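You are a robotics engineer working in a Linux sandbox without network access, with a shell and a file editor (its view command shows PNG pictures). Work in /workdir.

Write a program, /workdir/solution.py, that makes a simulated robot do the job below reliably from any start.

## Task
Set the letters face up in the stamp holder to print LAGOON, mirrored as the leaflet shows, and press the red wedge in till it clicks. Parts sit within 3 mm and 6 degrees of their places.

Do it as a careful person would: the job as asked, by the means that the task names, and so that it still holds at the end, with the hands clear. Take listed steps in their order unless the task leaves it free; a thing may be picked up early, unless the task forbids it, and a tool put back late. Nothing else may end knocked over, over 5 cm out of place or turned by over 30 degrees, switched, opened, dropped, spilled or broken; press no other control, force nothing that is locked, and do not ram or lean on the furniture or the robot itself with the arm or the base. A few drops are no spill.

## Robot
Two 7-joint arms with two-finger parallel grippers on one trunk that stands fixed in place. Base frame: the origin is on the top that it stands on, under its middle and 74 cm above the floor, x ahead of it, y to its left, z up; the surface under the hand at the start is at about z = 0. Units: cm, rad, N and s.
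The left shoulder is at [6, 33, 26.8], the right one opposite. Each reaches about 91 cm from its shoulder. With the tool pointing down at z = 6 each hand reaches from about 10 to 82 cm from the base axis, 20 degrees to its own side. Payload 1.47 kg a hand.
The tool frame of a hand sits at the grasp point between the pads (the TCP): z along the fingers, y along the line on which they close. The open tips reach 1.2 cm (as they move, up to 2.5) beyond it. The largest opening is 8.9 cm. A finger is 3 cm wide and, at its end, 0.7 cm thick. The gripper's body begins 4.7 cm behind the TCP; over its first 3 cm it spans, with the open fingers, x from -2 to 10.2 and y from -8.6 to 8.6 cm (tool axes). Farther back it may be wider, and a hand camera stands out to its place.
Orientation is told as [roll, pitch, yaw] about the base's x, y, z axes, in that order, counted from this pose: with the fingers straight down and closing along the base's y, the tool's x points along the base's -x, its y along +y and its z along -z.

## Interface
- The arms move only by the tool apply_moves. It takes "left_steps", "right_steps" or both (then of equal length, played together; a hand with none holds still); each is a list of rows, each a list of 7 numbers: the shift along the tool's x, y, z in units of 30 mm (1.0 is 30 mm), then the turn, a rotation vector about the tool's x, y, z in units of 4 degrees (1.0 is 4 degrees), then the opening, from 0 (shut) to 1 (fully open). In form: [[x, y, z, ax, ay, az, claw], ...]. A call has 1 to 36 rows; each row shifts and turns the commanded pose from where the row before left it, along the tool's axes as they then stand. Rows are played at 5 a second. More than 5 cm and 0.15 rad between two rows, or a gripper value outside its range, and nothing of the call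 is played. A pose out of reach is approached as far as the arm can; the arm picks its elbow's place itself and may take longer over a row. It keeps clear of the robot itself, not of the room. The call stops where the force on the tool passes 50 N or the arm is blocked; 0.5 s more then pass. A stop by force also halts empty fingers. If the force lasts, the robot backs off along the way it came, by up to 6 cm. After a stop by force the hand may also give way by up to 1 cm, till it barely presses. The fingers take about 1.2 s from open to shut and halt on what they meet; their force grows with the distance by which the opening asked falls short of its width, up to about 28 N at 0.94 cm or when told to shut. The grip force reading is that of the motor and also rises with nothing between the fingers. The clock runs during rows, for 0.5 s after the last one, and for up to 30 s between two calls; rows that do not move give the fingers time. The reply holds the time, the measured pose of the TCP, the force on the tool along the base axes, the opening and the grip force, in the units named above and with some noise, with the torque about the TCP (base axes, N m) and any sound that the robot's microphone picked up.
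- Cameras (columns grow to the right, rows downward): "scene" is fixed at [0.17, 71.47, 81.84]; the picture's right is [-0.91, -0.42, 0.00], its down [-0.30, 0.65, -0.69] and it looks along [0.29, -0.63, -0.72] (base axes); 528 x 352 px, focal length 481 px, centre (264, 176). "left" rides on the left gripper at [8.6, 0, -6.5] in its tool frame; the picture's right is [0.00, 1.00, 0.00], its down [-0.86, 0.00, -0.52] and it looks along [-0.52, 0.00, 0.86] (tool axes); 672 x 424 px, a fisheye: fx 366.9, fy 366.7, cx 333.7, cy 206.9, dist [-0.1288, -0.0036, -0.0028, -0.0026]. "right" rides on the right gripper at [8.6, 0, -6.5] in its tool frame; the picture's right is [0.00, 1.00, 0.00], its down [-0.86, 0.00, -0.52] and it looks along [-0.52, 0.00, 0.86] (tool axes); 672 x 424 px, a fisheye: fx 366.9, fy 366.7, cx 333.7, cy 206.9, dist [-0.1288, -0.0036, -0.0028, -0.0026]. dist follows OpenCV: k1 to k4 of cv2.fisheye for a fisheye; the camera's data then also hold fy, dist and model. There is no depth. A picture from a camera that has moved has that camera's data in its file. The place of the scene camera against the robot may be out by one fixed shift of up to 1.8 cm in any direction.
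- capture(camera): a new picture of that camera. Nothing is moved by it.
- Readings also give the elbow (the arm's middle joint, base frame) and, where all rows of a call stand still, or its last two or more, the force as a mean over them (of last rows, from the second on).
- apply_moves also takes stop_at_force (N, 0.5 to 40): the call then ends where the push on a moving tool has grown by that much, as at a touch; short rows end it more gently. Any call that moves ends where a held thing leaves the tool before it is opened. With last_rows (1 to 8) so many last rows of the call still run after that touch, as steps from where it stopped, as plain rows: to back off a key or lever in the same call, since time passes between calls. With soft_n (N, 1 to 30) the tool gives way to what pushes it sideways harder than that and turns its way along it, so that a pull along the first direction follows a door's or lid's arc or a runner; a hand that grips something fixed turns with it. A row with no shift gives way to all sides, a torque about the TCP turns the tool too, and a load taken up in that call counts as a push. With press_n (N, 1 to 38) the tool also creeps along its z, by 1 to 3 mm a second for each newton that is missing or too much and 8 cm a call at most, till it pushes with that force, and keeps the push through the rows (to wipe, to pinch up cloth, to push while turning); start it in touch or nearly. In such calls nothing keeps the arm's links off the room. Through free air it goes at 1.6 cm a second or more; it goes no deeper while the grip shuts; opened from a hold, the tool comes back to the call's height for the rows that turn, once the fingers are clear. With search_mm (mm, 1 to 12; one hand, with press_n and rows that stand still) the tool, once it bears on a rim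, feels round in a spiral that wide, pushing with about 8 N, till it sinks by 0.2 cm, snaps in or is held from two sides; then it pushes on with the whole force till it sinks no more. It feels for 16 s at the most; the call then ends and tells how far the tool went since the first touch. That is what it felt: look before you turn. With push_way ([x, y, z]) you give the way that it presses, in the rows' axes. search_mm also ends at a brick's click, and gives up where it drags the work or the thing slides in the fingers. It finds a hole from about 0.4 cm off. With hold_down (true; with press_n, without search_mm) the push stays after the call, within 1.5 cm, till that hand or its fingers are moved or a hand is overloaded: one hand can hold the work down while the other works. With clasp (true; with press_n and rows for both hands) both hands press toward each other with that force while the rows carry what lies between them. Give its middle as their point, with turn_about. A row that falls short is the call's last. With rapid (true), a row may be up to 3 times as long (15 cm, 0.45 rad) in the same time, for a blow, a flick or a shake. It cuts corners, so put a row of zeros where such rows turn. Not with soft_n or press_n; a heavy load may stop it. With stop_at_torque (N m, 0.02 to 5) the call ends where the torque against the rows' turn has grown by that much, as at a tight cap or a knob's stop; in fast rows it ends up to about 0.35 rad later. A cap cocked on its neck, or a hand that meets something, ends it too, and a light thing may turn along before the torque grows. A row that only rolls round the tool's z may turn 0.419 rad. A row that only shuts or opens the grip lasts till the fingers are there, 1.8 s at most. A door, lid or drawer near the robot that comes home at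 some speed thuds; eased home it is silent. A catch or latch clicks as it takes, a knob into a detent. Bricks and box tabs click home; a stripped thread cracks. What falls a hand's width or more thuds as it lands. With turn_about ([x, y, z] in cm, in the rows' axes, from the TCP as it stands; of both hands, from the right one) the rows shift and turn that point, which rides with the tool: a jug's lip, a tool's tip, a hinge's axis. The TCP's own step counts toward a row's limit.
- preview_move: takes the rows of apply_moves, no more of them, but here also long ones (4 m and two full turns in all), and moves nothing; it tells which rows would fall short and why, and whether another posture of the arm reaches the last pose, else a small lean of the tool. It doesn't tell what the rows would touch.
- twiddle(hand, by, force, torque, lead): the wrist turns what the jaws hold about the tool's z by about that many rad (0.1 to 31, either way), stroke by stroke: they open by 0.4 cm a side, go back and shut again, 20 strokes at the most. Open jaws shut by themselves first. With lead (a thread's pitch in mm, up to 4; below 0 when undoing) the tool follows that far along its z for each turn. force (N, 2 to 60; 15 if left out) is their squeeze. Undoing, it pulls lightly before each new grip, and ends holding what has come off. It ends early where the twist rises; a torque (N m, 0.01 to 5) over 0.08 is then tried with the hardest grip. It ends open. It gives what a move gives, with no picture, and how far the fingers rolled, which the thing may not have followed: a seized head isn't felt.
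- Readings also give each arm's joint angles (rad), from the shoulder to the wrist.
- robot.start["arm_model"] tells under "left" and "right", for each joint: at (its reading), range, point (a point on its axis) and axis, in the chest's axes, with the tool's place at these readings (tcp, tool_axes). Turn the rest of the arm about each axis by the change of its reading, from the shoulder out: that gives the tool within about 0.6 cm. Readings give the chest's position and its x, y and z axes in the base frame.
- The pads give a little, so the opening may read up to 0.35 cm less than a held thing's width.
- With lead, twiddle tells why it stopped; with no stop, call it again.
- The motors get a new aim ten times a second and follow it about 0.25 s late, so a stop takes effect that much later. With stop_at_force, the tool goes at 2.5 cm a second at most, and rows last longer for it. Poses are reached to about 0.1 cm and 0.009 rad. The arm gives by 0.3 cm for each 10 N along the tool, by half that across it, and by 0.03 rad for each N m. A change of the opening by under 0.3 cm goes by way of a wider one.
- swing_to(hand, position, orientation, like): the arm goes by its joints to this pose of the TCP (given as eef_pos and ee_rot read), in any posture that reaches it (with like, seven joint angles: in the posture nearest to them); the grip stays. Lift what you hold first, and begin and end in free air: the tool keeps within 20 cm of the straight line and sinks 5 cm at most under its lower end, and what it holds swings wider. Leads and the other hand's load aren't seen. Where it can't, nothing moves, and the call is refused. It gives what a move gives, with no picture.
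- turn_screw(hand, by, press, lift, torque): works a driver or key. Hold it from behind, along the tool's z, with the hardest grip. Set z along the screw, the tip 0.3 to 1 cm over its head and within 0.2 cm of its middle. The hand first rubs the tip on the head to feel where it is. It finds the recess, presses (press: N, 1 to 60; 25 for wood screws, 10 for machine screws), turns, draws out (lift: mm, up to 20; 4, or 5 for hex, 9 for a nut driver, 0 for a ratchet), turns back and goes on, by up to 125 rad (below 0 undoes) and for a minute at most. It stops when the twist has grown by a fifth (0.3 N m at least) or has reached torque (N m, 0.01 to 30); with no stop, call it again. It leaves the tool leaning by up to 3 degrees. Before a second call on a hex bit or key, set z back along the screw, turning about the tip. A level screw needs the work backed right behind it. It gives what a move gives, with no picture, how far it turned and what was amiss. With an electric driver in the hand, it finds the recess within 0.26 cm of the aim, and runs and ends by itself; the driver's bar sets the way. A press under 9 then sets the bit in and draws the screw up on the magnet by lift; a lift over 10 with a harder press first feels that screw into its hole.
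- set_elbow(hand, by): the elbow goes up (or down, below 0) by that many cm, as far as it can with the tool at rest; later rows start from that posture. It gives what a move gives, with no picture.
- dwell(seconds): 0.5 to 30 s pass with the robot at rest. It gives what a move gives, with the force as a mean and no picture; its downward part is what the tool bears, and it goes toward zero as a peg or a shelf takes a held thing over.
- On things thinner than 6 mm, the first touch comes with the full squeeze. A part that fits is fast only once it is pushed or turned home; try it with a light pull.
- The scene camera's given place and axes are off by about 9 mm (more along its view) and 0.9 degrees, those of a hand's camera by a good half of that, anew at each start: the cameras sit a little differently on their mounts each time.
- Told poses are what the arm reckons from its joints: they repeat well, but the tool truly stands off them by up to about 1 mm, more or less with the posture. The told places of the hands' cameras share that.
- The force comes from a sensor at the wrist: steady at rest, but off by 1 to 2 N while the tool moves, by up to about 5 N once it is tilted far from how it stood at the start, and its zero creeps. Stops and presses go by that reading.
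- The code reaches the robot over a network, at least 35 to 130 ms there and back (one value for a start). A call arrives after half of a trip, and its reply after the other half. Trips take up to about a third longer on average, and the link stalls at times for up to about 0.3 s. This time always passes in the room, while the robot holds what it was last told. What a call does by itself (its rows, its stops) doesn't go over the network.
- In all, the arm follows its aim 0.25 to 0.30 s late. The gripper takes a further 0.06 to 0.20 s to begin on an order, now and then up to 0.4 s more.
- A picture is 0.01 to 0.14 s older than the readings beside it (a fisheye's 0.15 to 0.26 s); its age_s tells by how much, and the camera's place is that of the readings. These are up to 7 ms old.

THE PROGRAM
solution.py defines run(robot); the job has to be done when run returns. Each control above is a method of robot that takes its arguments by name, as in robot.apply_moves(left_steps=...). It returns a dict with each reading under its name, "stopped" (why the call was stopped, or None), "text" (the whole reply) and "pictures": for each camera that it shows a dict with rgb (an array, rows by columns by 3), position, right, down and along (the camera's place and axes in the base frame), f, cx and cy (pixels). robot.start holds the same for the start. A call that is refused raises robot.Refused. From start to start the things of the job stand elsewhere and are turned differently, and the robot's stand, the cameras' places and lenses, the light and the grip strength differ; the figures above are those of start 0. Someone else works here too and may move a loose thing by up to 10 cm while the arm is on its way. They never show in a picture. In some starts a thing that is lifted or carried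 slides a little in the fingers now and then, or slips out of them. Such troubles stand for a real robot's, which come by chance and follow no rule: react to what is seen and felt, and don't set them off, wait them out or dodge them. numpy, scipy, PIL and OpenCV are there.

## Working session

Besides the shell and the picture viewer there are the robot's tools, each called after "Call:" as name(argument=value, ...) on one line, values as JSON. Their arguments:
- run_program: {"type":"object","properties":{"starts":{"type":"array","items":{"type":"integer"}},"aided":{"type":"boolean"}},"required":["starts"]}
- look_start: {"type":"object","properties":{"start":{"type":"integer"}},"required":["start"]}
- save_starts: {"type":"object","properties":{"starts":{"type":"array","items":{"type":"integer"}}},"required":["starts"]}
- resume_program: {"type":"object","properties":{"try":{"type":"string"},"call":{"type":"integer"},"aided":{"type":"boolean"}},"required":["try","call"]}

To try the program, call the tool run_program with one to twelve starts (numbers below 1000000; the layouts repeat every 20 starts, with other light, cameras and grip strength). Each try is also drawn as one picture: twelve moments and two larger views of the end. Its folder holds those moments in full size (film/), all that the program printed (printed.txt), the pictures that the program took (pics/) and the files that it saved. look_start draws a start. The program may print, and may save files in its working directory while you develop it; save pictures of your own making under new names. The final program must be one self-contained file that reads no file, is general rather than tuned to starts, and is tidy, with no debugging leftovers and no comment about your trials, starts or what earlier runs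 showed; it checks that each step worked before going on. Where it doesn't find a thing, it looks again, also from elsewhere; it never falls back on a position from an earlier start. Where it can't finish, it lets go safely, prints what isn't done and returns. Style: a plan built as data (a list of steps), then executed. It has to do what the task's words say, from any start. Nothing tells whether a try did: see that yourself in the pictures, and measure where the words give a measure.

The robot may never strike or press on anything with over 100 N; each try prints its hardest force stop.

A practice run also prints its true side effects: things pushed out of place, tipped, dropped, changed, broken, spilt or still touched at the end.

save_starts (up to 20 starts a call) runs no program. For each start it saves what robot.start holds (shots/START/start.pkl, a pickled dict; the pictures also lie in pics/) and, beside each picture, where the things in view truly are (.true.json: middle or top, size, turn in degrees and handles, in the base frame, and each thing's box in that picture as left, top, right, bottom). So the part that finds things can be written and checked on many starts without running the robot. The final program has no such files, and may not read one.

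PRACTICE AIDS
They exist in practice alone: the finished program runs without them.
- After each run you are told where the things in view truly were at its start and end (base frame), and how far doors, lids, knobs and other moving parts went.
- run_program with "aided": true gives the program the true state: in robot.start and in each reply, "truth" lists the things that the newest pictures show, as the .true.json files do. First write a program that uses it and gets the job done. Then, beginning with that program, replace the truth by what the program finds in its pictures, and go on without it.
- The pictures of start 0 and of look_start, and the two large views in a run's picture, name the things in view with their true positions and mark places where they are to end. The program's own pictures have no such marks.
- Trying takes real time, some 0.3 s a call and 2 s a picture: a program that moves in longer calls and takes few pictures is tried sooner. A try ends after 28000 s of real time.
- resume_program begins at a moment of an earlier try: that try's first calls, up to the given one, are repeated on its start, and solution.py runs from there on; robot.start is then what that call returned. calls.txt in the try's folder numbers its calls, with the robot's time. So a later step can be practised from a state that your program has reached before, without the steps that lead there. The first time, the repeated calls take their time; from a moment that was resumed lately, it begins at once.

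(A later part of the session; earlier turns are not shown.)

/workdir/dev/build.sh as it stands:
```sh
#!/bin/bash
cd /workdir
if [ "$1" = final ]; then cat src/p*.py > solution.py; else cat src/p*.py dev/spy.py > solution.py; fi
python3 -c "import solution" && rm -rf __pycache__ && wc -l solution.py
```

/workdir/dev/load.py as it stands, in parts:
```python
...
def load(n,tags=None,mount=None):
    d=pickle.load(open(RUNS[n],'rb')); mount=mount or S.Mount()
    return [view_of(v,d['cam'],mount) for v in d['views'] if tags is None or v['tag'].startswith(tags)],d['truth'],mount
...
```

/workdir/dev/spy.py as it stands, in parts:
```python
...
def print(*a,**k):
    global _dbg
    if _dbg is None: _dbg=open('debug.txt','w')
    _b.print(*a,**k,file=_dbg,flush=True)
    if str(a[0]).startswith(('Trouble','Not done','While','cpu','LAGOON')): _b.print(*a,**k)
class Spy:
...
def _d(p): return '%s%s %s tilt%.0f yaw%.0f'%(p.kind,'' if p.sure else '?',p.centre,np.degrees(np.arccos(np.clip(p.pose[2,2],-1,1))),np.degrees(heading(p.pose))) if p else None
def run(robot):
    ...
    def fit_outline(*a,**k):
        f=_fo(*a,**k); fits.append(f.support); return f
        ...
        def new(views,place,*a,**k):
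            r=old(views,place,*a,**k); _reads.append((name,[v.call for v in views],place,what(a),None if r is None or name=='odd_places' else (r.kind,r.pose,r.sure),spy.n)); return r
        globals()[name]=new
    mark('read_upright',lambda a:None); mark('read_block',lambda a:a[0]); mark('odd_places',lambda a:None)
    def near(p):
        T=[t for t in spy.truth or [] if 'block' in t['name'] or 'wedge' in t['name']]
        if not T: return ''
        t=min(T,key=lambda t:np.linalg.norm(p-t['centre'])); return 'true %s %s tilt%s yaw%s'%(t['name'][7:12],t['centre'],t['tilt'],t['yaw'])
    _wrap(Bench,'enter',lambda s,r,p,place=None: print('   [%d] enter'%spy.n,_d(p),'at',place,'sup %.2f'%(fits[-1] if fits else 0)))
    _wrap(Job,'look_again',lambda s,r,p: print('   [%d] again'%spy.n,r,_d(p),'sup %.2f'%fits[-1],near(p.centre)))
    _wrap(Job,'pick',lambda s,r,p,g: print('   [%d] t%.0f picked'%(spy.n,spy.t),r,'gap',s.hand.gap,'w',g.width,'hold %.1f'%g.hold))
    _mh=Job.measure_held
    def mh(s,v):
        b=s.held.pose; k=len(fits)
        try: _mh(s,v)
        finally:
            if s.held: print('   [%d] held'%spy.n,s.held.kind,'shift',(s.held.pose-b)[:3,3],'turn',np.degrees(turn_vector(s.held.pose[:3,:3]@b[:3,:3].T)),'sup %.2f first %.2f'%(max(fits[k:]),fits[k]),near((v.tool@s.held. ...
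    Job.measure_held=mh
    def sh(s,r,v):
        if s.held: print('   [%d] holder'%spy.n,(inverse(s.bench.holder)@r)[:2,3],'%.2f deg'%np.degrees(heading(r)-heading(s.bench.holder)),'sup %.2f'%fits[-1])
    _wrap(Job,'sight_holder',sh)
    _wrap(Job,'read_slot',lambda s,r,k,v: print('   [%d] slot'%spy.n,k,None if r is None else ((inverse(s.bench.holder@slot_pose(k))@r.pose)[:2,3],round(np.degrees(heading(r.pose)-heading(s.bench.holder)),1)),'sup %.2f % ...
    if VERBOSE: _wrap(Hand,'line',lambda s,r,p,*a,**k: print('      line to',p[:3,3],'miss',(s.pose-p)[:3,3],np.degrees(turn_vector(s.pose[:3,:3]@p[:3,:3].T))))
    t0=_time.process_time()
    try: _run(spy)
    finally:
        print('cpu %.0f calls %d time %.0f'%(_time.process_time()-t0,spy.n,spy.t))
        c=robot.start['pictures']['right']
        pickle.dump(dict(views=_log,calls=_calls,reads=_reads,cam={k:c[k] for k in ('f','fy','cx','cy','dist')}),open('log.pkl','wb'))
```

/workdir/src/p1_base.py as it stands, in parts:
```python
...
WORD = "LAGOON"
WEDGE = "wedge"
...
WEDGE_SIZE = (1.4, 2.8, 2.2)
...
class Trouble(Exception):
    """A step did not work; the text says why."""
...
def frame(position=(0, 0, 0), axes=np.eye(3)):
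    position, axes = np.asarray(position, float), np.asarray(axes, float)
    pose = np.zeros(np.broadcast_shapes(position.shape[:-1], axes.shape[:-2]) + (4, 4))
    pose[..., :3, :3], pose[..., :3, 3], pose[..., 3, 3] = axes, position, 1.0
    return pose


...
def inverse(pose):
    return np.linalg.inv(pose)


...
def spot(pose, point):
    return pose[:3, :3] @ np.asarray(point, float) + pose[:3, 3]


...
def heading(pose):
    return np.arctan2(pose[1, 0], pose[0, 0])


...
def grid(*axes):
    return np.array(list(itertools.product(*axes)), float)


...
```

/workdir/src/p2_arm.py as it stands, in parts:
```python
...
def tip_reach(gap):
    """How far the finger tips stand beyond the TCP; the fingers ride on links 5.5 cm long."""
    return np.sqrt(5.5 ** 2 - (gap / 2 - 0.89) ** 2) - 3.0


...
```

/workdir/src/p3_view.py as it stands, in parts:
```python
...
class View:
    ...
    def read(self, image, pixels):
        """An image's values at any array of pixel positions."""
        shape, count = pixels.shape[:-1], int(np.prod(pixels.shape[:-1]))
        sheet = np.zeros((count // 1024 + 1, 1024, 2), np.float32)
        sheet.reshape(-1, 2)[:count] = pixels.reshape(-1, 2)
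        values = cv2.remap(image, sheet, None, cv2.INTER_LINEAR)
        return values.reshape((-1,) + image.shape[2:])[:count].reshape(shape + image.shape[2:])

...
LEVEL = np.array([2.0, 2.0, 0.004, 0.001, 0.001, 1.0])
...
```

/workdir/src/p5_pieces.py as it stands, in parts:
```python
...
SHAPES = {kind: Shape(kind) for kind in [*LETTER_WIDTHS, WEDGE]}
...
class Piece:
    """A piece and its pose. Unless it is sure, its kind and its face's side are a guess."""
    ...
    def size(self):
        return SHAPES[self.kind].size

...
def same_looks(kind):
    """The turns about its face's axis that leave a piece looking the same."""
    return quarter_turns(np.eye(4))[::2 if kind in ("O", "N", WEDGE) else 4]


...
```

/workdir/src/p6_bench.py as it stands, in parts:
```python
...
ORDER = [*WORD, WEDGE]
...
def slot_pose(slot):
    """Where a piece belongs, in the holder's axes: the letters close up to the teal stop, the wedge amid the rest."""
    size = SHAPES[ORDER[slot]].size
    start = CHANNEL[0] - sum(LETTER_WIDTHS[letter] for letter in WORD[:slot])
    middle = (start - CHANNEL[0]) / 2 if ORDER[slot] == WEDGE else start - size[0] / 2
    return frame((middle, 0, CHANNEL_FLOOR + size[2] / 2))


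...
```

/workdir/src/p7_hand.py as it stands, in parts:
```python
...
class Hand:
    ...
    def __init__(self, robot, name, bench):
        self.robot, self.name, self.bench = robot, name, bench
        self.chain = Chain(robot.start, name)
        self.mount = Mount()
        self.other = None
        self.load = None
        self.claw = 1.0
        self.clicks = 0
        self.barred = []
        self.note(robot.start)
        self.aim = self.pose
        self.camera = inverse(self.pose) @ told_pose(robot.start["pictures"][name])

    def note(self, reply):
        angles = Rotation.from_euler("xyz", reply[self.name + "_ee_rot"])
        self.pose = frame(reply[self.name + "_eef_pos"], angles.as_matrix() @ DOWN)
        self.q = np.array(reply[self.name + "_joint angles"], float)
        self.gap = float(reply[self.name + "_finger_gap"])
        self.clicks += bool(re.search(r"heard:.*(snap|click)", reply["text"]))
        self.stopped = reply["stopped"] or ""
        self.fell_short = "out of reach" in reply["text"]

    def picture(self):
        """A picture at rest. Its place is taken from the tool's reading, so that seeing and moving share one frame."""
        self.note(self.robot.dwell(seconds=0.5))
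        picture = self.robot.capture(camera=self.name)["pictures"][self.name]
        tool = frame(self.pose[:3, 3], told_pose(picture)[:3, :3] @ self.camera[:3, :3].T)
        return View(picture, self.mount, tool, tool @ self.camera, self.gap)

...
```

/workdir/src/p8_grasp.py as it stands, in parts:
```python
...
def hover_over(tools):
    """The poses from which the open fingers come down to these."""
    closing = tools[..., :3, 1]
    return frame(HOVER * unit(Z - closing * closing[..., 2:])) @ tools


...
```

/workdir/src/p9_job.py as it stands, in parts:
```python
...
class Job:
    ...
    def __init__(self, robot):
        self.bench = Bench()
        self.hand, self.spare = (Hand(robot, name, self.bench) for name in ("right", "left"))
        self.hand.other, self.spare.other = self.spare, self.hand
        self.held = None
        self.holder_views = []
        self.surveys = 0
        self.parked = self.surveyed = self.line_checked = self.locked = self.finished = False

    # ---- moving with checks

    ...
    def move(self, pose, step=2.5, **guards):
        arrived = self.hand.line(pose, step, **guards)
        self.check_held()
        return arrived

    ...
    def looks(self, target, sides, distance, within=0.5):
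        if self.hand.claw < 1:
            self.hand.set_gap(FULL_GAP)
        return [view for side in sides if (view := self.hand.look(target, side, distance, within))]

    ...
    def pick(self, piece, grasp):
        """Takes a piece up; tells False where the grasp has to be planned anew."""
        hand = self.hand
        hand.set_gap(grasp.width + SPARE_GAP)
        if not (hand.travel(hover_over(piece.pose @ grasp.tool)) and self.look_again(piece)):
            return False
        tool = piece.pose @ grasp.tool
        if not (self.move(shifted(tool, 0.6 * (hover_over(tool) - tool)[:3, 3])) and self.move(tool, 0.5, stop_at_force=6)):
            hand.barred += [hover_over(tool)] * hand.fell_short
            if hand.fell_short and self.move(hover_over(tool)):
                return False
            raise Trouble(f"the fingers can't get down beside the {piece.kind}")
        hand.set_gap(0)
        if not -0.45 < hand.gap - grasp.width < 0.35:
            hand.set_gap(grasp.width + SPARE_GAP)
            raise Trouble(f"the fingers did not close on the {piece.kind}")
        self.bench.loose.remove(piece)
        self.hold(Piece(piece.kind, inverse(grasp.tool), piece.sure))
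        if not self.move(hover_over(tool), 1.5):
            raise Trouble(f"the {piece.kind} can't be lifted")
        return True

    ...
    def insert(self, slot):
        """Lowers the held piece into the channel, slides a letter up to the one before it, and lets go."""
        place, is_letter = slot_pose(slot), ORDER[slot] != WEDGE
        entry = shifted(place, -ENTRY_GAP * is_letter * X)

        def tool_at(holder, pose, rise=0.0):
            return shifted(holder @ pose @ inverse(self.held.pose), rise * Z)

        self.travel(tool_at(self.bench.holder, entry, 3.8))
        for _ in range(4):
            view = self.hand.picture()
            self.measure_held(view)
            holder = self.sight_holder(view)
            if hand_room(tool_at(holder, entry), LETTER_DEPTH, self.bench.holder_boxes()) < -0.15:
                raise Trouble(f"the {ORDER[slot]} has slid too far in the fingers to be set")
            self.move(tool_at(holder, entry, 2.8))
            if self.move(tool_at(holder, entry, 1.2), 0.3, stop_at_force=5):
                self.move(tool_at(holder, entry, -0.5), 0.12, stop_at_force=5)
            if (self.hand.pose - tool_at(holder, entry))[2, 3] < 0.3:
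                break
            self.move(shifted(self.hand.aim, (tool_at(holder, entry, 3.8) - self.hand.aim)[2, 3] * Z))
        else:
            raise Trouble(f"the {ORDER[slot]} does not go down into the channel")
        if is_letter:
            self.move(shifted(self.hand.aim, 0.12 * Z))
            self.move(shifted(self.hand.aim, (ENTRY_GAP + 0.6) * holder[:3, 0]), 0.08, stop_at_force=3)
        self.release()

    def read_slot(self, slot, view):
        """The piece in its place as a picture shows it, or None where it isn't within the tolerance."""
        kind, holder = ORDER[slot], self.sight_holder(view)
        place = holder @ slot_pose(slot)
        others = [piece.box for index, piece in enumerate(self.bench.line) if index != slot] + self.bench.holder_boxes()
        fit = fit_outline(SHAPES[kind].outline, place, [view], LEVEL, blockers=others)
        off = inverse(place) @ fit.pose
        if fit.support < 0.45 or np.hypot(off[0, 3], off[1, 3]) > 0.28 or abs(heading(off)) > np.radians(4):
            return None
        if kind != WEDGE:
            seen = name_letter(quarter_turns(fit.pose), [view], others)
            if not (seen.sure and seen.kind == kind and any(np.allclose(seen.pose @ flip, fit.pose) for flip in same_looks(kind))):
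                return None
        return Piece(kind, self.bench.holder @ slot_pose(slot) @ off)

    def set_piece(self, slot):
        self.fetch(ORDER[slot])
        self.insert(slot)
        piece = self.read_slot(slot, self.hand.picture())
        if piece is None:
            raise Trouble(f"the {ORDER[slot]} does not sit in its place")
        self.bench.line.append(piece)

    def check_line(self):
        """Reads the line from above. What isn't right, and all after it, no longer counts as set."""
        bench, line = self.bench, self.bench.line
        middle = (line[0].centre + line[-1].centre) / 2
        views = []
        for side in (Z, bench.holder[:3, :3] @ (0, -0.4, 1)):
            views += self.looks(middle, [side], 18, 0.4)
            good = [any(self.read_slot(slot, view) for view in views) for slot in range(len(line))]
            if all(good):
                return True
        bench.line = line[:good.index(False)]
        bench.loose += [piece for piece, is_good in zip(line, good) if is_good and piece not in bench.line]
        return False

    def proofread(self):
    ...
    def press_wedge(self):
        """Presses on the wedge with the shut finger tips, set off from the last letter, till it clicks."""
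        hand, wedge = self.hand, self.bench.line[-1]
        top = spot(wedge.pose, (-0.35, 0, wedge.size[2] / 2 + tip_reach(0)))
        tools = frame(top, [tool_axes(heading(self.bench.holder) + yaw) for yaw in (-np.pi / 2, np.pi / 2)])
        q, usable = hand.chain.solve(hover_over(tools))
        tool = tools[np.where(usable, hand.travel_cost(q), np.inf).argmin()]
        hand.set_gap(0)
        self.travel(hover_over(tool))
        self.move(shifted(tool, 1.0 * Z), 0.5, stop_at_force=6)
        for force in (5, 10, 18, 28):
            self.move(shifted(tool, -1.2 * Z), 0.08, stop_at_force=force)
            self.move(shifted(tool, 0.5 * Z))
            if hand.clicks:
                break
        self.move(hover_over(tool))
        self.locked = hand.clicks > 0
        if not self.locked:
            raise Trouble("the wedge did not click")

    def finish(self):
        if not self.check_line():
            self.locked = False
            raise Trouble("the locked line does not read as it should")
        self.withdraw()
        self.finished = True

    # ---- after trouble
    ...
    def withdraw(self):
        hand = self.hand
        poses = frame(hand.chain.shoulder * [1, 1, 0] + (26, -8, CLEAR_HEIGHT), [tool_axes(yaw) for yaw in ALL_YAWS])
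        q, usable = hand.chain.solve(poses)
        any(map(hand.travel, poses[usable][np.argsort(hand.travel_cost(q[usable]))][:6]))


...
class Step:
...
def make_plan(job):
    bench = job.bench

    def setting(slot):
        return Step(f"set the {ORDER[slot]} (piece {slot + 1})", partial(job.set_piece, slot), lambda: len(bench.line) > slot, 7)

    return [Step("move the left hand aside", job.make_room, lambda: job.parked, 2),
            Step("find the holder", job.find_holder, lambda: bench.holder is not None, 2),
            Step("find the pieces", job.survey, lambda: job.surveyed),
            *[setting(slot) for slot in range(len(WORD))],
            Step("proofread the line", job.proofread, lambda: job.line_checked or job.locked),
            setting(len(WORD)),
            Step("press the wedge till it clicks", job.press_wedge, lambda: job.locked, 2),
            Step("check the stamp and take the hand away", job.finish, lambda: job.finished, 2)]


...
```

```bash
cd /workdir && python3 - <<'E'
import pickle,glob,collections,re
C=collections.Counter()
for f in glob.glob('runs/0[12][0-9]_start*/log.pkl'):
    d=pickle.load(open(f,'rb'))
    for c in d.get('calls',[]):
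        r=c[4]
        if c[3] or not r: continue
        for l in r['text'].splitlines():
            if 'heard' in l: C[(c[1],l)]+=1
print(C)
d=pickle.load(open('runs/021_start7/log.pkl','rb'))
for c in d['calls']:
    if c[0] in (58,454): print({k:v for k,v in c[4].items() if k not in('truth',)})
E
cat src/p4_fixed.py src/p2_arm.py
```

```text
Counter({('apply_moves', 'heard: snap'): 13, ('apply_moves', 'heard: pop'): 1})
{'stopped': None, 'text': 'taken', 'taken': ''}
{'stopped': "stopped in row 14 (right hand): the force on the tool changed by as much as was asked; the commanded pose now lies on the row's line, as far along as the tool got", 'text': "time: 665.4\nleft_eef_pos: [-4.0, 84.01, 37.99]\nleft_ee_rot: [0.002, 0.002, -2.618]\nleft_wrist_force: [0.5, -0.4, 0.7]\nleft_ft_torque: [0.05, 0.09, 0.0]\nleft_finger_gap: 8.88\nleft_gripper_force: 0.1\nleft_joint angles: [-1.726, 0.173, -0.045, 1.393, 0.01, 1.578, -1.248]\nleft_elbow: [4.2, 42.99, 54.8]\nright_eef_pos: [36.81, -4.57, 6.82]\nright_ee_rot: [-0.002, 0.0, -1.564]\nright_wrist_force: [0.1, 0.1, -1.0]\nright_ft_torque: [0.14, 0.17, -0.03]\nright_finger_gap: 2.79\nright_gripper_force: 27.8\nright_joint angles: [0.805, 0.115, -0.059, 2.424, 0.014, 0.606, -0.845]\nright_elbow: [12.19, -27.09, 55.31]\nright joints allow a turn about the tool's z of: [4.014, -2.269]\nchest position: [-0.01, -0.01, 26.81]\nchest axes: [[1.0, 0.0, 0.0], [0.0, 1.0, 0.0], [0.0, 0.0, 1.0]]\nheard: snap\nstopped in row 14 (right hand): the force on the tool changed by as much as was asked; the commanded pose now lies on the row's line, as far along as the tool got", 'time': 665.4, 'left_eef_pos': [-4.0, 84.01, 37.99], 'left_ee_rot': [0.002, 0.002, -2.618], 'left_wrist_force': [0.5, -0.4, 0.7], 'left_ft_torque': [0.05, 0.09, 0.0], 'left_finger_gap':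 8.88, 'left_gripper_force': 0.1, 'left_joint angles': [-1.726, 0.173, -0.045, 1.393, 0.01, 1.578, -1.248], 'left_elbow': [4.2, 42.99, 54.8], 'right_eef_pos': [36.81, -4.57, 6.82], 'right_ee_rot': [-0.002, 0.0, -1.564], 'right_wrist_force': [0.1, 0.1, -1.0], 'right_ft_torque': [0.14, 0.17, -0.03], 'right_finger_gap': 2.79, 'right_gripper_force': 27.8, 'right_joint angles': [0.805, 0.115, -0.059, 2.424, 0.014, 0.606, -0.845], 'right_elbow': [12.19, -27.09, 55.31], "right joints allow a turn about the tool's z of": [4.014, -2.269], 'chest position': [-0.01, -0.01, 26.81], 'chest axes': [[1.0, 0.0, 0.0], [0.0, 1.0, 0.0], [0.0, 0.0, 1.0]], 'heard': 'snap', 'stopped in row 14 (right hand)': "the force on the tool changed by as much as was asked; the commanded pose now lies on the row's line, as far along as the tool got"}

# ------------------------------------------------------------------ the holder, the board and the leaflet

BOARD_RGB = (200, 184, 133)
LEAFLET_LEAN = np.radians(20)


def holder_outline():
    """The rim's inner edges, and its outer ones where the wall below them is turned away."""
    edges = []
    for sign in (-1, 1):
        for out, along in ((X, Y), (Y, X)):
            half = along * (CHANNEL @ along[:2] - 0.25)
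            for size, way in ((CHANNEL, Z), (HOLDER_OUTSIDE, -sign * out + 0.06 * Z)):
                middle = sign * out * (size @ out[:2]) + RAIL_TOP * Z
                edges += [(middle - half, middle + half, [way])] * (2 if out is X else 1)
    return Outline(edges, step=0.4)


HOLDER_OUTLINE = holder_outline()


def holder_pattern(step):
    x, y, _ = np.moveaxis(sheet_points(np.eye(4), 10, 3.5, step), -1, 0)
    paint = np.tile(np.float32(BOARD_RGB), x.shape + (1,))
    rim = (np.abs(x) < HOLDER_OUTSIDE[0]) & (np.abs(y) < HOLDER_OUTSIDE[1])
    paint[rim] = (205, 185, 85)
    paint[rim & (x > CHANNEL[0])] = (75, 145, 125)
    paint[(np.abs(x) < CHANNEL[0]) & (np.abs(y) < CHANNEL[1])] = (115, 80, 50)
    return cv2.GaussianBlur(tones(paint), (0, 0), 0.7)


def spot_holder(view, near=None):
    """The holder's pose from one picture, sought about every teal patch or else near a pose; None where it isn't."""
    if near is None:
        sheet = sheet_points(frame((35, 0, RAIL_TOP)), 30, 50, 0.25)
        redness, seen = view.tones_at(sheet)[..., 1], view.shows(sheet)
        teal = seen & (redness < np.median(redness[seen]) - 0.35)
        _, labels, stats, _ = cv2.connectedComponentsWithStats(teal.astype(np.uint8))
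        stops = [sheet[labels == i].mean(0) for i in range(1, len(stats)) if 15 < stats[i, 4] < 160]
        guesses = [(stop - 8.05 * turn(yaw * Z)[:, 0], 1.0, [yaw])
                   for stop in stops for yaw in np.radians(np.arange(0, 360, 4))]
    else:
        guesses = [(spot(near, (RAIL_TOP + rise) * Z), 3.5, heading(near) + np.radians(np.arange(-4, 5)))
                   for rise in (-1, -0.5, 0, 0.5, 1)]
    step, stress = 0.25 if near is None else 0.125, np.float32([0.15, 1, 0])
    image, pattern = view.tones * stress, holder_pattern(step) * stress
    found = [match_sheet(view, image, pattern, step, *guess) for guess in guesses]
    likeness, pose = max(found, key=lambda match: match[0], default=(0, None))
    return shifted(pose, -RAIL_TOP * Z) if likeness > 0.5 else None


def calibrate(views, holder):
    """Finds how the camera sits on the hand from pictures of the holder; gives the holder's pose, or None."""
    mount, traces = views[0].mount, []
    for view in views:
        rough = spot_holder(view, holder)
        if rough is not None:
            fit = fit_outline(HOLDER_OUTLINE, rough, [view], LOOSE * [1, 1, 1, 0.03, 0.03, 1])
            traces += [trace(view, HOLDER_OUTLINE, fit.pose, 2.0)] * (fit.support > 0.5)
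    if len(traces) < 3:
        return None
    sigmas = np.r_[[0.3] * 3, [0.006] * 3, LEVEL, np.tile([0.012] * 3 + [0.0004] * 3, len(traces))]
    change = np.r_[mount.change, np.zeros(len(sigmas) - 6)]

    def misses(trial):
        return np.concatenate([t.misses(moved(holder, trial[6:12]), nudged(t.view.told, trial[:6] + own))
                               for t, own in zip(traces, trial[12:].reshape(-1, 6))])

    change = adjust(misses, sigmas, change, 8)
    if np.median(np.abs(misses(change))) > 0.8:
        return None
    holder = moved(holder, change[6:12])
    board = sheet_points(shifted(holder, BOARD_SIZE[2] * Z), 20, 11, 1.0)
    seen = np.concatenate([t.view.tones_at(board)[t.view.shows(board)] for t in traces])
    mount.change, mount.cast = change[:6], mount.cast + (np.median(seen, 0) - tones(BOARD_RGB))[1:]
    for view in views:
        view.align()
    return flat(holder[0, 3], holder[1, 3], heading(holder))


def leaflet_front(pose):
    """The leaflet's printed side, from the pose of the middle of its foot: x along the foot, z up the sheet."""
    return pose @ frame(axes=turn(-LEAFLET_LEAN * X))


def spot_leaflet(views, holder):
    """The pose of the middle of the leaflet's foot: where a white margin borders on the table. None if unseen."""
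    half = LEAFLET_SIZE[0] / 2
    rim = [((x, 0, 0), Z) for x in np.linspace(-half + 1, half - 1, 14)]
    rim += [((side * half, 0, z), -side * X) for side in (-1, 1) for z in np.linspace(1, 13, 7)]
    points, inward = np.array(rim).swapaxes(0, 1)
    best, likeness = holder @ frame((0, 19, 0)), 0
    for along, ahead, degrees in (((12, 5), (6, 31), (10, 15)), ((14, 71), (0.3, 3), (1, 3)), ((0.6, 7), (0.5, 7), (1.5, 7))):
        xs, ys, yaws = (np.linspace(-reach, reach, count) for reach, count in (along, ahead, degrees))
        changes = grid(xs, ys, [0], [0], [0], np.radians(yaws))
        poses, total, count = nudged(best, changes), 0, 0
        for view in views:
            white = np.clip((0.3 - view.tones[..., 1:].sum(-1)) / 0.15, 0, 1) * (view.smooth.min(-1) > 45)
            white = cv2.morphologyEx(white.astype(np.float32), cv2.MORPH_CLOSE, np.ones((7, 7), np.uint8))
            inner, outer = (view.pixels(carry(leaflet_front(poses), points + inward * by)) for by in (0.4, -0.4))
            seen = view.read(view.free, inner) * view.read(view.free, outer)
            total = total + np.sum((view.read(white, inner) - view.read(white, outer)) * seen, 1)
            count = count + seen.sum(1)
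        scores = total / (count + 4)
        likeness = scores.max()
        best = nudged(best, np.average(changes, 0, np.exp((scores - likeness) / 0.01)) if along[0] < 1 else changes[scores.argmax()])
    return best if likeness > 0.3 else None


# ------------------------------------------------------------------ the robot's shape

FULL_GAP = 8.88
STAND = [span((-4.5, -4.5, 0), (4.5, 4.5, 8)), span((-14, -3.5, 6), (7.5, 3.5, 14)),
         span((-2.5, -2.5, 0), (2.5, 2.5, 90), frame((0.5, 0, 11), turn(-0.28 * Y)))]


def tip_reach(gap):
    """How far the finger tips stand beyond the TCP; the fingers ride on links 5.5 cm long."""
    return np.sqrt(5.5 ** 2 - (gap / 2 - 0.89) ** 2) - 3.0


def finger_boxes(gap, pose=np.eye(4)):
    tip, inner = tip_reach(gap), gap / 2
    return [span((-x, side * inner, tip - top), (x, side * (inner + thick), tip - low), pose)
            for side in (-1, 1) for x, thick, low, top in ((1.5, 0.7, 0, 2.2), (1.5, 1.4, 2.0, 5.4), (1.8, 4.1, 5.0, 9.0))]


def hand_balls(gap):
    """The hand as balls (x, y, z, radius) in the tool's axes; the first group is the lower part of the fingers."""
    tip, inner = tip_reach(gap), gap / 2
    across = np.linspace(-1.3, 1.3, 7)
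    fingers = [(x, side * (inner + out), tip - up, 0.2) for side in (-1, 1) for x in across
               for out, up in ((0.2, 0.2), (0.5, 0.2), (0.2, 0.9), (0.5, 0.9), (0.2, 1.6), (1.2, 2.2), (1.2, 3.4))]
    body = [(x, side * (inner + out), tip - up, 1.0) for side in (-1, 1) for x in (-0.9, 0.9)
            for out, up in ((0.9, 4.6), (2.2, 5.8), (3.2, 6.4), (3.0, 8.0))]
    body += [(0, y, -6.8, 2.1) for y in (-2.5, 0, 2.5)]
    body += [(0, y, z, 3.7) for y in (-1.6, 1.6) for z in (-10, -13)]
    body += [(x, y, z, 1.0) for x, z in ((9.2, -5.7), (7.8, -5.9), (9.4, -7.6)) for y in (-1.2, 1.2)]
    body += [(7.4, 0, -9, 1.6), (5.6, 0, -11.5, 1.6)]
    body += [(0, 0, z, 4.6) for z in (-16, -19.5, -23, -26)]
    return np.array(fingers), np.array(body)


class Chain:
    """One arm's kinematics, for many postures at a time."""

    def __init__(self, start, hand):
        model = start["arm_model"][hand]
        chest = frame(start["chest position"], np.array(start["chest axes"]).T)
        self.at, self.range = np.array(model["at"]), np.array(model["range"])
        self.points = carry(chest, model["point"])
        self.axes = unit(np.array(model["axis"]) @ chest[:3, :3].T)
        self.tool = chest @ frame(model["tcp"], np.array(model["tool_axes"]).T)
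        self.shoulder = self.points[0]
        self.sense = np.sign(self.axes[0, 2])

    def forward(self, q):
        """The tool's pose, and a point on each joint's axis with that axis."""
        q = np.atleast_2d(q)
        link, points, axes = np.tile(np.eye(4), (len(q), 1, 1)), [], []
        for point, axis, angle in zip(self.points, self.axes, (q - self.at).T):
            points.append(link[:, :3, :3] @ point + link[:, :3, 3])
            axes.append(link[:, :3, :3] @ axis)
            joint = turn(angle[:, None] * axis)
            link = link @ frame(point - joint @ point, joint)
        return link @ self.tool, np.stack(points, 1), np.stack(axes, 1)

    def solve(self, poses):
        """Postures with the elbow up, in the arm's own upright plane, and whether each is of use."""
        poses = np.reshape(poses, (-1, 4, 4))
        wrist = poses[:, :3, 3] - 12 * poses[:, :3, 2] - self.shoulder
        bearing = np.arctan2(wrist[:, 1], wrist[:, 0])
        yaw = np.arctan2(-poses[:, 0, 1], poses[:, 1, 1])
        q = np.tile([0, -0.2, 0, 2.2, 0, 1.1, 0], (len(poses), 1))
        q[:, 0], q[:, 6] = self.sense * bearing, self.sense * wrapped(bearing - yaw + np.pi)
        free = [0, 1, 3, 4, 5, 6]
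        for _ in range(24):
            tool, points, axes = self.forward(q)
            miss = np.c_[(poses - tool)[:, :3, 3] / 30, turn_vector(poses[:, :3, :3] @ tool[:, :3, :3].swapaxes(1, 2))]
            if np.abs(miss).max() < 1e-4:
                break
            effect = np.concatenate([np.cross(axes, tool[:, None, :3, 3] - points) / 30, axes], 2)[:, free]
            step = np.linalg.solve(effect @ effect.swapaxes(1, 2) + 1e-4 * np.eye(6), effect @ miss[..., None])[..., 0]
            q[:, free] += step / np.maximum(1, np.abs(step).max(1, keepdims=True) / 0.4)
        q[:, [0, 4, 6]] = wrapped(q[:, [0, 4, 6]])
        spare = np.minimum(q - self.range[:, 0], self.range[:, 1] - q)
        usable = (spare > [0.1, 0.1, 0, 0.04, 0.2, 0.2, 0.08]).all(1) & (q[:, 3] > 0.6) & (q[:, 5] > 0.2)
        return q, usable & (np.abs(miss).max(1) < 2e-3)

    def balls(self, q):
        """The tool's pose and the links as balls: those about the shoulder, and those from the elbow on."""
        tool, points, axes = self.forward(q)
        shoulder, upper, elbow, wrist = (points[:, i] for i in (1, 2, 3, 5))
        forearm = unit(wrist - elbow)
        bend = wrist - axes[:, 4] * np.sum((wrist - elbow) * axes[:, 4], 1, keepdims=True)
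        near = [(shoulder * [1, 1, t], 5.0) for t in (0.15, 0.3, 0.45, 0.6, 0.75)] + [(shoulder * [1, 1, -0.05], 6.6)]
        near += [(shoulder + axes[:, 1] * side + (upper - shoulder) * t, 5.4)
                 for side, t in ((-1.5, 0), (4, 0), (9, 0), (9, 0.25), (7, 0.45))]
        near += [(shoulder + (upper - shoulder) * t, 5.4) for t in (0.5, 0.65, 0.8)]
        far = [(elbow + axes[:, 3] * side, 5.5) for side in (-5, 0, 5)]
        far += [(bend + (wrist - bend) * t, 5.0) for t in (0.1, 0.3, 0.5, 0.7)]
        far += [(wrist + axes[:, 5] * side - forearm * back, 4.6) for side in (-3, 3) for back in (0, 5)]
        return tool, *(np.stack([np.c_[c, np.full(len(c), r)] for c, r in group], 1) for group in (near, far))


def place_balls(poses, balls):
    centres = carry(poses, balls[:, :3])
    return np.concatenate([centres, np.broadcast_to(balls[:, 3:], centres.shape[:-1] + (1,))], -1)


def room_to_boxes(balls, boxes):
    room = np.full(balls.shape[:-2], np.inf)
    for box in boxes:
        room = np.minimum(room, (box.distance(balls[..., :3]) - balls[..., 3]).min(-1))
    return room


def room_to_balls(a, b):
    apart = np.linalg.norm(a[..., :, None, :3] - b[..., None, :, :3], axis=-1)
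    return (apart - a[..., :, None, 3] - b[..., None, :, 3]).min((-1, -2))
```

```bash
cd /workdir && python3 - <<'E'
import re
def sub(f,a,b):
    s=open(f).read(); assert s.count(a)==1,(f,a,s.count(a)); open(f,'w').write(s.replace(a,b))
H='src/p7_hand.py'; J='src/p9_job.py'
sub(H,'''        self.clicks = 0
''','''        self.clicked = False
''')
sub(H,'''        self.clicks += bool(re.search(r"heard:.*(snap|click)", reply["text"]))
''','''        for sound in re.findall("snap|click|pop", "".join(re.findall("heard:.*", reply["text"]))):
            self.clicked = sound != "pop"
''')
sub(J,'''        self.parked = self.surveyed = self.line_checked = self.locked = self.finished = False

''','''        self.parked = self.surveyed = self.line_checked = self.pressed = self.finished = False

    @property
    def locked(self):
        """Whether the wedge has clicked and not popped out since. Nothing is taken out of a locked line."""
        return self.hand.clicked

''')
sub(J,'''        fit = fit_outline(SHAPES[kind].outline, place, [view], LEVEL, blockers=others)
        off =''','''        fit = max((fit_outline(SHAPES[kind].outline, place @ frame(by * X), [view], LEVEL, blockers=others)
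                   for by in (0, -0.14, 0.14)), key=lambda fit: fit.support)
        off =''')
sub(J,'''        piece = self.read_slot(slot, self.hand.picture())
        if piece is None:
            raise Trouble(f"the {ORDER[slot]} does not sit in its place")
        self.bench.line.append(piece)

    def check_line(self):
        """Reads the line from above. What isn't right, and all after it, no longer counts as set."""
        bench, line = self.bench, self.bench.line
        middle = (line[0].centre + line[-1].centre) / 2
        views = []
        for side in (Z, bench.holder[:3, :3] @ (0, -0.4, 1)):
            views += self.looks(middle, [side], 18, 0.4)
            good = [any(self.read_slot(slot, view) for view in views) for slot in range(len(line))]
            if all(good):
                return True
        bench.line = line[:good.index(False)]
        bench.loose += [piece for piece, is_good in zip(line, good) if is_good and piece not in bench.line]
        return False
''','''        self.bench.line.append(Piece(ORDER[slot], self.bench.holder @ slot_pose(slot)))
        if not (self.read_slot(slot, self.hand.picture()) or self.check_line()):
            raise Trouble(f"the {ORDER[slot]} does not sit in its place")

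    def check_line(self):
        """Reads the line from above. Unless it is locked, what isn't right and all after it no longer count as set."""
        bench, line = self.bench, self.bench.line
        middle, good = (line[0].centre + line[-1].centre) / 2, [False] * len(line)
        for side in (Z, *grid([0], (-0.4, 0.3), [1]) @ bench.holder[:3, :3].T):
            for view in self.looks(middle, [side], 18, 0.4):
                good = [is_good or self.read_slot(slot, view) for slot, is_good in enumerate(good)]
            if all(good):
                return True
        if not self.locked:
            bench.line = line[:good.index(False)]
            bench.loose += [piece for piece, is_good in zip(line, good) if is_good and piece not in bench.line]
        return False
''')
sub(J,'''        """The piece in its place as a picture shows it, or None where it isn't within the tolerance."""
''','''        """Whether a picture shows a piece of the line in its place and reading rightly; notes its pose if so."""
''')
sub(J,'''            return None
        if kind != WEDGE:
            seen = name_letter''','''            return False
        if kind != WEDGE:
            seen = name_letter''')
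sub(J,'''for flip in same_looks(kind))):
                return None
        return Piece(kind, self.bench.holder @ slot_pose(slot) @ off)
''','''for flip in same_looks(kind))):
                return False
        self.bench.line[slot].pose = self.bench.holder @ slot_pose(slot) @ off
        return True
''')
sub(J,'''            if hand.clicks:
                break
        self.move(hover_over(tool))
        self.locked = hand.clicks > 0
        if not self.locked:
            raise Trouble("the wedge did not click")

    def finish(self):
        if not self.check_line():
            self.locked = False
            raise Trouble("the locked line does not read as it should")
        self.withdraw()
        self.finished = True
''','''            if self.locked:
                break
        self.move(hover_over(tool))
        self.pressed = self.locked
        if not self.pressed:
            raise Trouble("the wedge did not click")

    def finish(self):
        if not self.check_line():
            raise Trouble("the locked line does not read as it should")
        self.withdraw()
        self.finished = self.locked
''')
sub(J,'''            Step("find the pieces", job.survey, lambda: job.surveyed),''','''            Step("find the pieces", job.survey, lambda: job.surveyed or job.locked),''')
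sub(J,'''job.press_wedge, lambda: job.locked, 2),''','''job.press_wedge, lambda: job.pressed and job.locked, 3),''')
s=open('dev/spy.py').read()
s=s.replace("""print('   [%d] slot'%spy.n,k,None if r is None else ((inverse(s.bench.holder@slot_pose(k))@r.pose)[:2,3],round(np.degrees(heading(r.pose)-heading(s.bench.holder)),1)),'sup %.2f %.2f'%tuple(fits[-2:])))""",
"""print('   [%d] slot'%spy.n,k,None if not r else ((inverse(s.bench.holder@slot_pose(k))@s.bench.line[k].pose)[:2,3],round(float(np.degrees(heading(s.bench.line[k].pose)-heading(s.bench.holder))),1)),'sup %.2f %.2f'%(fits[-4],max(fits[-3:]))))""")
s=s.replace("""lambda s,r,p,place=None: print('   [%d] enter'%spy.n,_d(p),'at',place,'sup %.2f'%(fits[-1] if fits else 0)))""","""lambda s,r,p,place=None: (p is not None or place is not None) and print('   [%d] enter'%spy.n,_d(p),'at',place,'sup %.2f'%(fits[-1] if fits else 0)))""")
open('dev/spy.py','w').write(s)
E
dev/build.sh
```

```text
1831 solution.py
```

```bash
cd /workdir && python3 - <<'E'
def sub(f,a,b):
    s=open(f).read(); assert s.count(a)==1,(f,a,s.count(a)); open(f,'w').write(s.replace(a,b))
J='src/p9_job.py'
sub(J,'''            for view in self.looks(middle, [side], 18, 0.4):
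                good = [is_good or self.read_slot(slot, view) for slot, is_good in enumerate(good)]
''','''            with suppress(Trouble):
                for view in self.looks(middle, [side], 18, 0.4):
                    good = [is_good or self.read_slot(slot, view) for slot, is_good in enumerate(good)]
''')
sub(J,'''            if (self.hand.pose - tool_at(holder, entry))[2, 3] < 0.3:
''','''            if self.locked or (self.hand.pose - tool_at(holder, entry))[2, 3] < 0.3:
''')
sub(J,'''        hand, wedge = self.hand, self.bench.line[-1]
        top = spot(wedge.pose, (-0.35, 0, wedge.size[2] / 2 + tip_reach(0)))
''','''        hand = self.hand
        top = spot(self.bench.holder @ slot_pose(len(WORD)), (-0.35, 0, WEDGE_SIZE[2] / 2 + tip_reach(0)))
''')
sub(J,'''        return Step(f"set the {ORDER[slot]} (piece {slot + 1})", partial(job.set_piece, slot), lambda: len(bench.line) > slot, 7)
''','''        return Step(f"set the {ORDER[slot]} (piece {slot + 1})", partial(job.set_piece, slot),
                    lambda: len(bench.line) > slot or job.locked, 7)
''')
E
dev/build.sh
```

```text
1833 solution.py
```

Call:
run_program(starts=[11,12,13,15], aided=true)

```text
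start 11: the program ran to its end; ended at 604 s after 449 calls; force stops 0; side effects: none; picture: runs/022_start11/film.png
truly, at the start (base frame, cm): letter l block middle [21.4, 4.1, 2.4], turned -3.0 degrees; letter a block middle [16.1, -4.7, 1.2], turned 51.0 degrees; letter g block middle [39.6, 6.0, 2.4], turned 169.0 degrees; letter o block middle [38.0, -56.9, 1.3], turned 124.0 degrees; letter o block middle [19.0, -23.1, 2.4], turned -171.0 degrees; letter n block middle [33.0, -56.9, 1.0], turned 78.0 degrees; red locking wedge middle [20.2, -17.2, 2.3], turned 49.0 degrees; letter e block middle [34.3, 4.0, 2.4], turned -90.0 degrees; letter stamp leaflet middle [57.0, -18.8, 13.3], turned -92.0 degrees; letter m block middle [24.3, -4.5, 2.4], turned -90.0 degrees; stamp holder middle [31.8, -22.0, 2.6], turned -90.0 degrees; stamp project board middle [31.8, -22.0, 1.0], turned -90.0 degrees; letter c block middle [28.8, -47.0, 2.4], turned -90.0 degrees
truly, at the end (base frame, cm): letter l block middle [31.8, -28.6, 4.4], turned -90.0 degrees; letter a block middle [31.8, -26.7, 4.4], turned -90.0 degrees; letter g block middle [31.9, -24.4, 4.4], turned -90.0 degrees; letter o block middle [31.9, -19.4, 4.4], turned -90.0 degrees; letter o block middle [31.9, -22.0, 4.4], turned -90.0 degrees; letter n block middle [31.8, -17.2, 4.4], turned 90.0 degrees; red locking wedge middle [31.8, -15.3, 4.3], turned 90.0 degrees; letter c block middle [28.8, -47.0, 2.4], turned -90.0 degrees; stamp holder middle [31.8, -22.0, 2.6], turned -90.0 degrees; stamp project board middle [31.8, -22.0, 1.0], turned -90.0 degrees; letter stamp leaflet middle [57.0, -18.8, 13.3], turned -92.0 degrees
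Trouble at 'set the O (piece 5)': the O slipped out of the fingers
Trouble at 'set the wedge (piece 7)': the wedge slipped out of the fingers
LAGOON is set and the wedge has clicked.
cpu 43 calls 449 time 604

start 12: the program ran to its end; ended at 583 s after 436 calls; force stops 0; side effects: none; picture: runs/022_start12/film.png
truly, at the start (base frame, cm): letter l block middle [19.8, 0.8, 2.4], turned 160.0 degrees; letter a block middle [41.1, -12.3, 2.4], turned -87.0 degrees; letter g block middle [38.4, -4.7, 2.4], turned -68.0 degrees; letter o block middle [44.6, -24.8, 2.4], turned -11.0 degrees; letter o block middle [31.0, -0.2, 2.4], turned 174.0 degrees; letter n block middle [44.4, -19.2, 2.4], turned -157.0 degrees; red locking wedge middle [41.8, -32.8, 2.3], turned -135.0 degrees; letter e block middle [34.3, 9.0, 2.4], turned -90.0 degrees; letter c block middle [28.8, -42.0, 2.4], turned -90.0 degrees; letter m block middle [24.3, 0.5, 2.4], turned -90.0 degrees; letter stamp leaflet middle [57.6, -15.9, 13.3], turned -90.0 degrees; stamp holder middle [31.8, -17.0, 2.6], turned -90.0 degrees; stamp project board middle [31.8, -17.0, 1.0], turned -90.0 degrees
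truly, at the end (base frame, cm): letter l block middle [31.8, -23.7, 4.4], turned -90.0 degrees; letter a block middle [31.8, -21.7, 4.4], turned -90.0 degrees; letter g block middle [31.9, -19.5, 4.4], turned -90.0 degrees; letter o block middle [31.8, -14.4, 4.4], turned -90.0 degrees; letter o block middle [31.9, -17.0, 4.4], turned 90.0 degrees; letter n block middle [31.9, -12.2, 4.4], turned -90.0 degrees; red locking wedge middle [31.8, -10.3, 4.3], turned 90.0 degrees; letter c block middle [28.8, -42.0, 2.4], turned -90.0 degrees; stamp holder middle [31.8, -17.1, 2.6], turned -90.0 degrees; stamp project board middle [31.8, -17.0, 1.0], turned -90.0 degrees; letter stamp leaflet middle [57.6, -15.9, 13.3], turned -90.0 degrees
Trouble at 'set the A (piece 2)': the fingers did not close on the A
Trouble at 'set the A (piece 2)': the A is no longer where it was
Trouble at 'set the N (piece 6)': the N slipped out of the fingers
LAGOON is set and the wedge has clicked.
cpu 41 calls 436 time 583

start 13: the program ran to its end; ended at 444 s after 316 calls; force stops 0; side effects: none; picture: runs/022_start13/film.png
truly, at the start (base frame, cm): letter l block middle [38.8, 5.3, 2.4], turned -7.0 degrees; letter a block middle [47.3, -37.2, 2.4], turned -170.0 degrees; letter g block middle [39.8, 23.6, 2.4], turned -43.0 degrees; letter o block middle [35.4, -20.9, 2.4], turned -177.0 degrees; letter o block middle [48.4, 1.3, 2.4], turned 97.0 degrees; letter n block middle [40.5, -34.9, 2.4], turned 180.0 degrees; red locking wedge middle [21.9, -26.4, 0.7], turned -157.0 degrees; letter c block middle [33.8, -32.0, 2.4], turned -90.0 degrees; stamp holder middle [36.8, -7.0, 2.6], turned -90.0 degrees; letter stamp leaflet middle [61.6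, -6.6, 13.3], turned -89.0 degrees; letter e block middle [39.3, 19.0, 2.4], turned -90.0 degrees; letter m block middle [29.3, 10.5, 2.4], turned -90.0 degrees; stamp project board middle [36.8, -7.0, 1.0], turned -90.0 degrees
truly, at the end (base frame, cm): letter l block middle [36.8, -13.6, 4.4], turned -90.0 degrees; letter a block middle [36.8, -11.7, 4.4], turned -90.0 degrees; letter g block middle [36.8, -9.4, 4.4], turned -90.0 degrees; letter o block middle [36.8, -7.0, 4.4], turned 90.0 degrees; letter o block middle [36.8, -4.4, 4.4], turned 90.0 degrees; letter n block middle [36.8, -2.1, 4.4], turned -91.0 degrees; red locking wedge middle [36.8, -0.3, 4.3], turned -90.0 degrees; letter c block middle [33.8, -32.0, 2.4], turned -90.0 degrees
LAGOON is set and the wedge has clicked.
cpu 23 calls 313 time 444

start 15: the program ran to its end; ended at 315 s after 221 calls; force stops 0; side effects: none; picture: runs/022_start15/film.png
truly, at the start (base frame, cm): letter l block middle [37.3, -1.9, 2.4], turned -88.0 degrees; letter a block middle [34.7, 4.9, 2.4], turned 80.0 degrees; letter g block middle [33.1, -14.8, 2.4], turned -8.0 degrees; letter o block middle [21.3, -4.1, 2.4], turned 60.0 degrees; letter o block middle [15.8, -3.9, 2.4], turned -112.0 degrees; letter n block middle [36.1, -40.2, 1.2], turned 81.0 degrees; red locking wedge middle [32.8, 22.3, 2.3], turned 110.0 degrees; letter stamp leaflet middle [52.9, -10.1, 13.3], turned -92.0 degrees; letter e block middle [29.3, 19.0, 2.4], turned -90.0 degrees; letter c block middle [23.8, -32.0, 2.4], turned -90.0 degrees; letter m block middle [19.3, 10.5, 2.4], turned -90.0 degrees; stamp holder middle [26.8, -7.0, 2.6], turned -90.0 degrees; stamp project board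 middle [26.8, -7.0, 1.0], turned -90.0 degrees
truly, at the end (base frame, cm): letter l block middle [26.9, -13.6, 4.4], turned -90.0 degrees; letter a block middle [26.9, -11.7, 4.4], turned -90.0 degrees; letter g block middle [26.9, -9.4, 4.4], turned -90.0 degrees; letter o block middle [26.9, -6.9, 4.4], turned -90.0 degrees; letter o block middle [26.8, -4.4, 4.4], turned -90.0 degrees; letter n block middle [26.9, -2.1, 4.4], turned -90.0 degrees; red locking wedge middle [26.9, -0.2, 4.3], turned -90.0 degrees; letter c block middle [23.8, -32.0, 2.4], turned -90.0 degrees; letter stamp leaflet middle [52.9, -10.1, 13.3], turned -92.0 degrees
LAGOON is set and the wedge has clicked.
cpu 15 calls 219 time 315
```

```bash
cd /workdir && ls runs | tail -5 && python3 dev/odd.py runs/022_start*
```

```text
021_start9
022_start11
022_start12
022_start13
022_start15
== runs/022_start11
   [212] held O shift [-0.31 -0.01  0.17] turn [-0.01  0.1   0.01] sup 0.82 first 0.79 true o blo [37.8, -44.0, 7.5] tilt0 yaw-60.0 [ 37.78 -44.03   7.08]
   [230] t316 swing_to stopped the held thing left the tool; the comm ['heard: thud'] pos [38.39, -26.41, 20.07] F [-0.1, 0.3, -0.8] gap 0.0
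Trouble at 'set the O (piece 5)': the O slipped out of the fingers
   [374] t505 swing_to stopped the held thing left the tool; the comm [] pos [31.78, -14.44, 15.62] F [-0.3, 0.0, -1.1] gap 0.0
Trouble at 'set the wedge (piece 7)': the wedge slipped out of the fingers
   [433] t578 row 13 force ['heard: snap'] pos [31.79, -14.53, 6.87] F [-0.2, 0.7, -2.8] gap 2.81
cpu 43 calls 449 time 604
== runs/022_start12
   [73] held L shift [-0.01 -0.01  0.3 ] turn [-0.01  0.24  0.02] sup 0.67 first 0.57 true l blo [31.8, -23.4, 7.9] tilt0 yaw-90.0 [ 31.83 -23.36   7.86]
Trouble at 'set the A (piece 2)': the fingers did not close on the A
Trouble at 'set the A (piece 2)': the A is no longer where it was
   [225] held A shift [-0.01 -0.02  0.25] turn [-0.01  0.02 -0.01] sup 0.73 first 0.70 true a blo [31.8, -21.3, 8.0] tilt0 yaw-90.0 [ 31.81 -21.38   7.89]
   [328] t438 swing_to stopped the held thing left the tool; the comm [] pos [29.53, -9.45, 19.61] F [-0.3, 0.0, -0.5] gap 0.0
Trouble at 'set the N (piece 6)': the N slipped out of the fingers
   [420] t559 row 12 force ['heard: snap'] pos [31.83, -9.59, 6.88] F [0.1, 4.8, -1.0] gap 2.79
cpu 41 calls 436 time 583
== runs/022_start13
   [43] REFUSED swing_to it found no way there; nothing moved [ 19.73 -34.73   5.26] [-0.74 -0.17  0.    2.91  0.43  1.14 -2.91]
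   [44] REFUSED swing_to it found no way there; nothing moved [ 19.73 -34.73   5.26] [-0.74 -0.17  0.    2.91  0.43  1.14 -2.91]
   [44] REFUSED swing_to it found no way there; nothing moved [ 19.73 -34.73   5.26] [-0.74 -0.17  0.    2.91  0.43  1.14 -2.91]
   [297] t418 row 14 force ['heard: snap'] pos [36.82, 0.52, 6.85] F [-0.1, 0.2, 0.8] gap 2.8
cpu 23 calls 313 time 444
== runs/022_start15
   [45] REFUSED swing_to it found no way there; nothing moved [27.05 23.24 18.41] [ 1.3   0.59  0.    1.34 -0.23  1.35 -0.99]
   [46] REFUSED swing_to it found no way there; nothing moved [27.05 23.24 18.41] [ 1.3   0.59  0.    1.34 -0.23  1.35 -0.99]
   [212] t305 row 16 force ['heard: snap'] pos [26.72, 0.15, 7.87] F [0.3, 0.1, 1.0] gap 0.0
cpu 15 calls 219 time 315
```

```bash
cd /workdir && grep -n " A \|Trouble" runs/022_start12/debug.txt | cut -c1-170; python3 - <<'E'
import pickle
d=pickle.load(open('runs/022_start12/log.pkl','rb')); last=None
for c in d['calls']:
    r=c[4]
    if c[3] or not r: continue
    T=[t['centre'] for t in r.get('truth',[]) if 'a block' in t['name']]
    if c[1]=='capture' and T and T!=last: print(c[0],T); last=T
E
```

```text
8:   [39] enter A [ 41.14 -12.31   2.38] tilt0 yaw-88 at None sup 0.89
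22:   [86] again True A [ 41.06 -12.32   2.37] tilt0 yaw-88 sup 0.80 true a blo [41.1, -12.3, 2.4] tilt0 yaw-87.0
23:Trouble at 'set the A (piece 2)': the fingers did not close on the A
26:   [117] enter A [ 36.31 -16.35   2.37] tilt0 yaw-85 at None sup 0.95
35:Trouble at 'set the A (piece 2)': the A is no longer where it was
40:   [166] enter A [ 36.43 -16.48   2.38] tilt0 yaw-85 at None sup 0.95
47:   [196] again True A [ 36.39 -16.47   2.37] tilt0 yaw-85 sup 0.92 true a blo [36.4, -16.5, 2.4] tilt0 yaw-85.0
49:   [204] held A shift [ 0.03 -0.03 -0.08] turn [ 0.02 -0.22 -0.03] sup 0.65 first 0.65 true a blo [23.8, -9.1, 7.4] tilt0 yaw-180.0 [23.85 -9.04  7.39]
51:   [212] enter A [23.81 -9.    2.37] tilt0 yaw180 at [23.78 -9.01  2.38] sup 0.84
52:   [217] again True A [23.73 -9.01  2.37] tilt0 yaw-179 sup 0.83 true a blo [23.8, -9.0, 2.4] tilt0 yaw-180.0
54:   [225] held A shift [-0.01 -0.02  0.25] turn [-0.01  0.02 -0.01] sup 0.73 first 0.70 true a blo [31.8, -21.3, 8.0] tilt0 yaw-90.0 [ 31.81 -21.38   7.89]
59:Done: set the A (piece 2)
92:Trouble at 'set the N (piece 6)': the N slipped out of the fingers
6 [[41.1, -12.3, 2.4]]
96 [[36.4, -16.5, 2.4]]
204 [[23.8, -9.1, 7.4]]
212 [[23.8, -9.0, 2.4]]
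225 [[31.8, -21.3, 8.0]]
234 [[31.8, -21.7, 4.4]]
297 [[31.9, -21.7, 4.4]]
400 [[31.8, -21.7, 4.4]]
```

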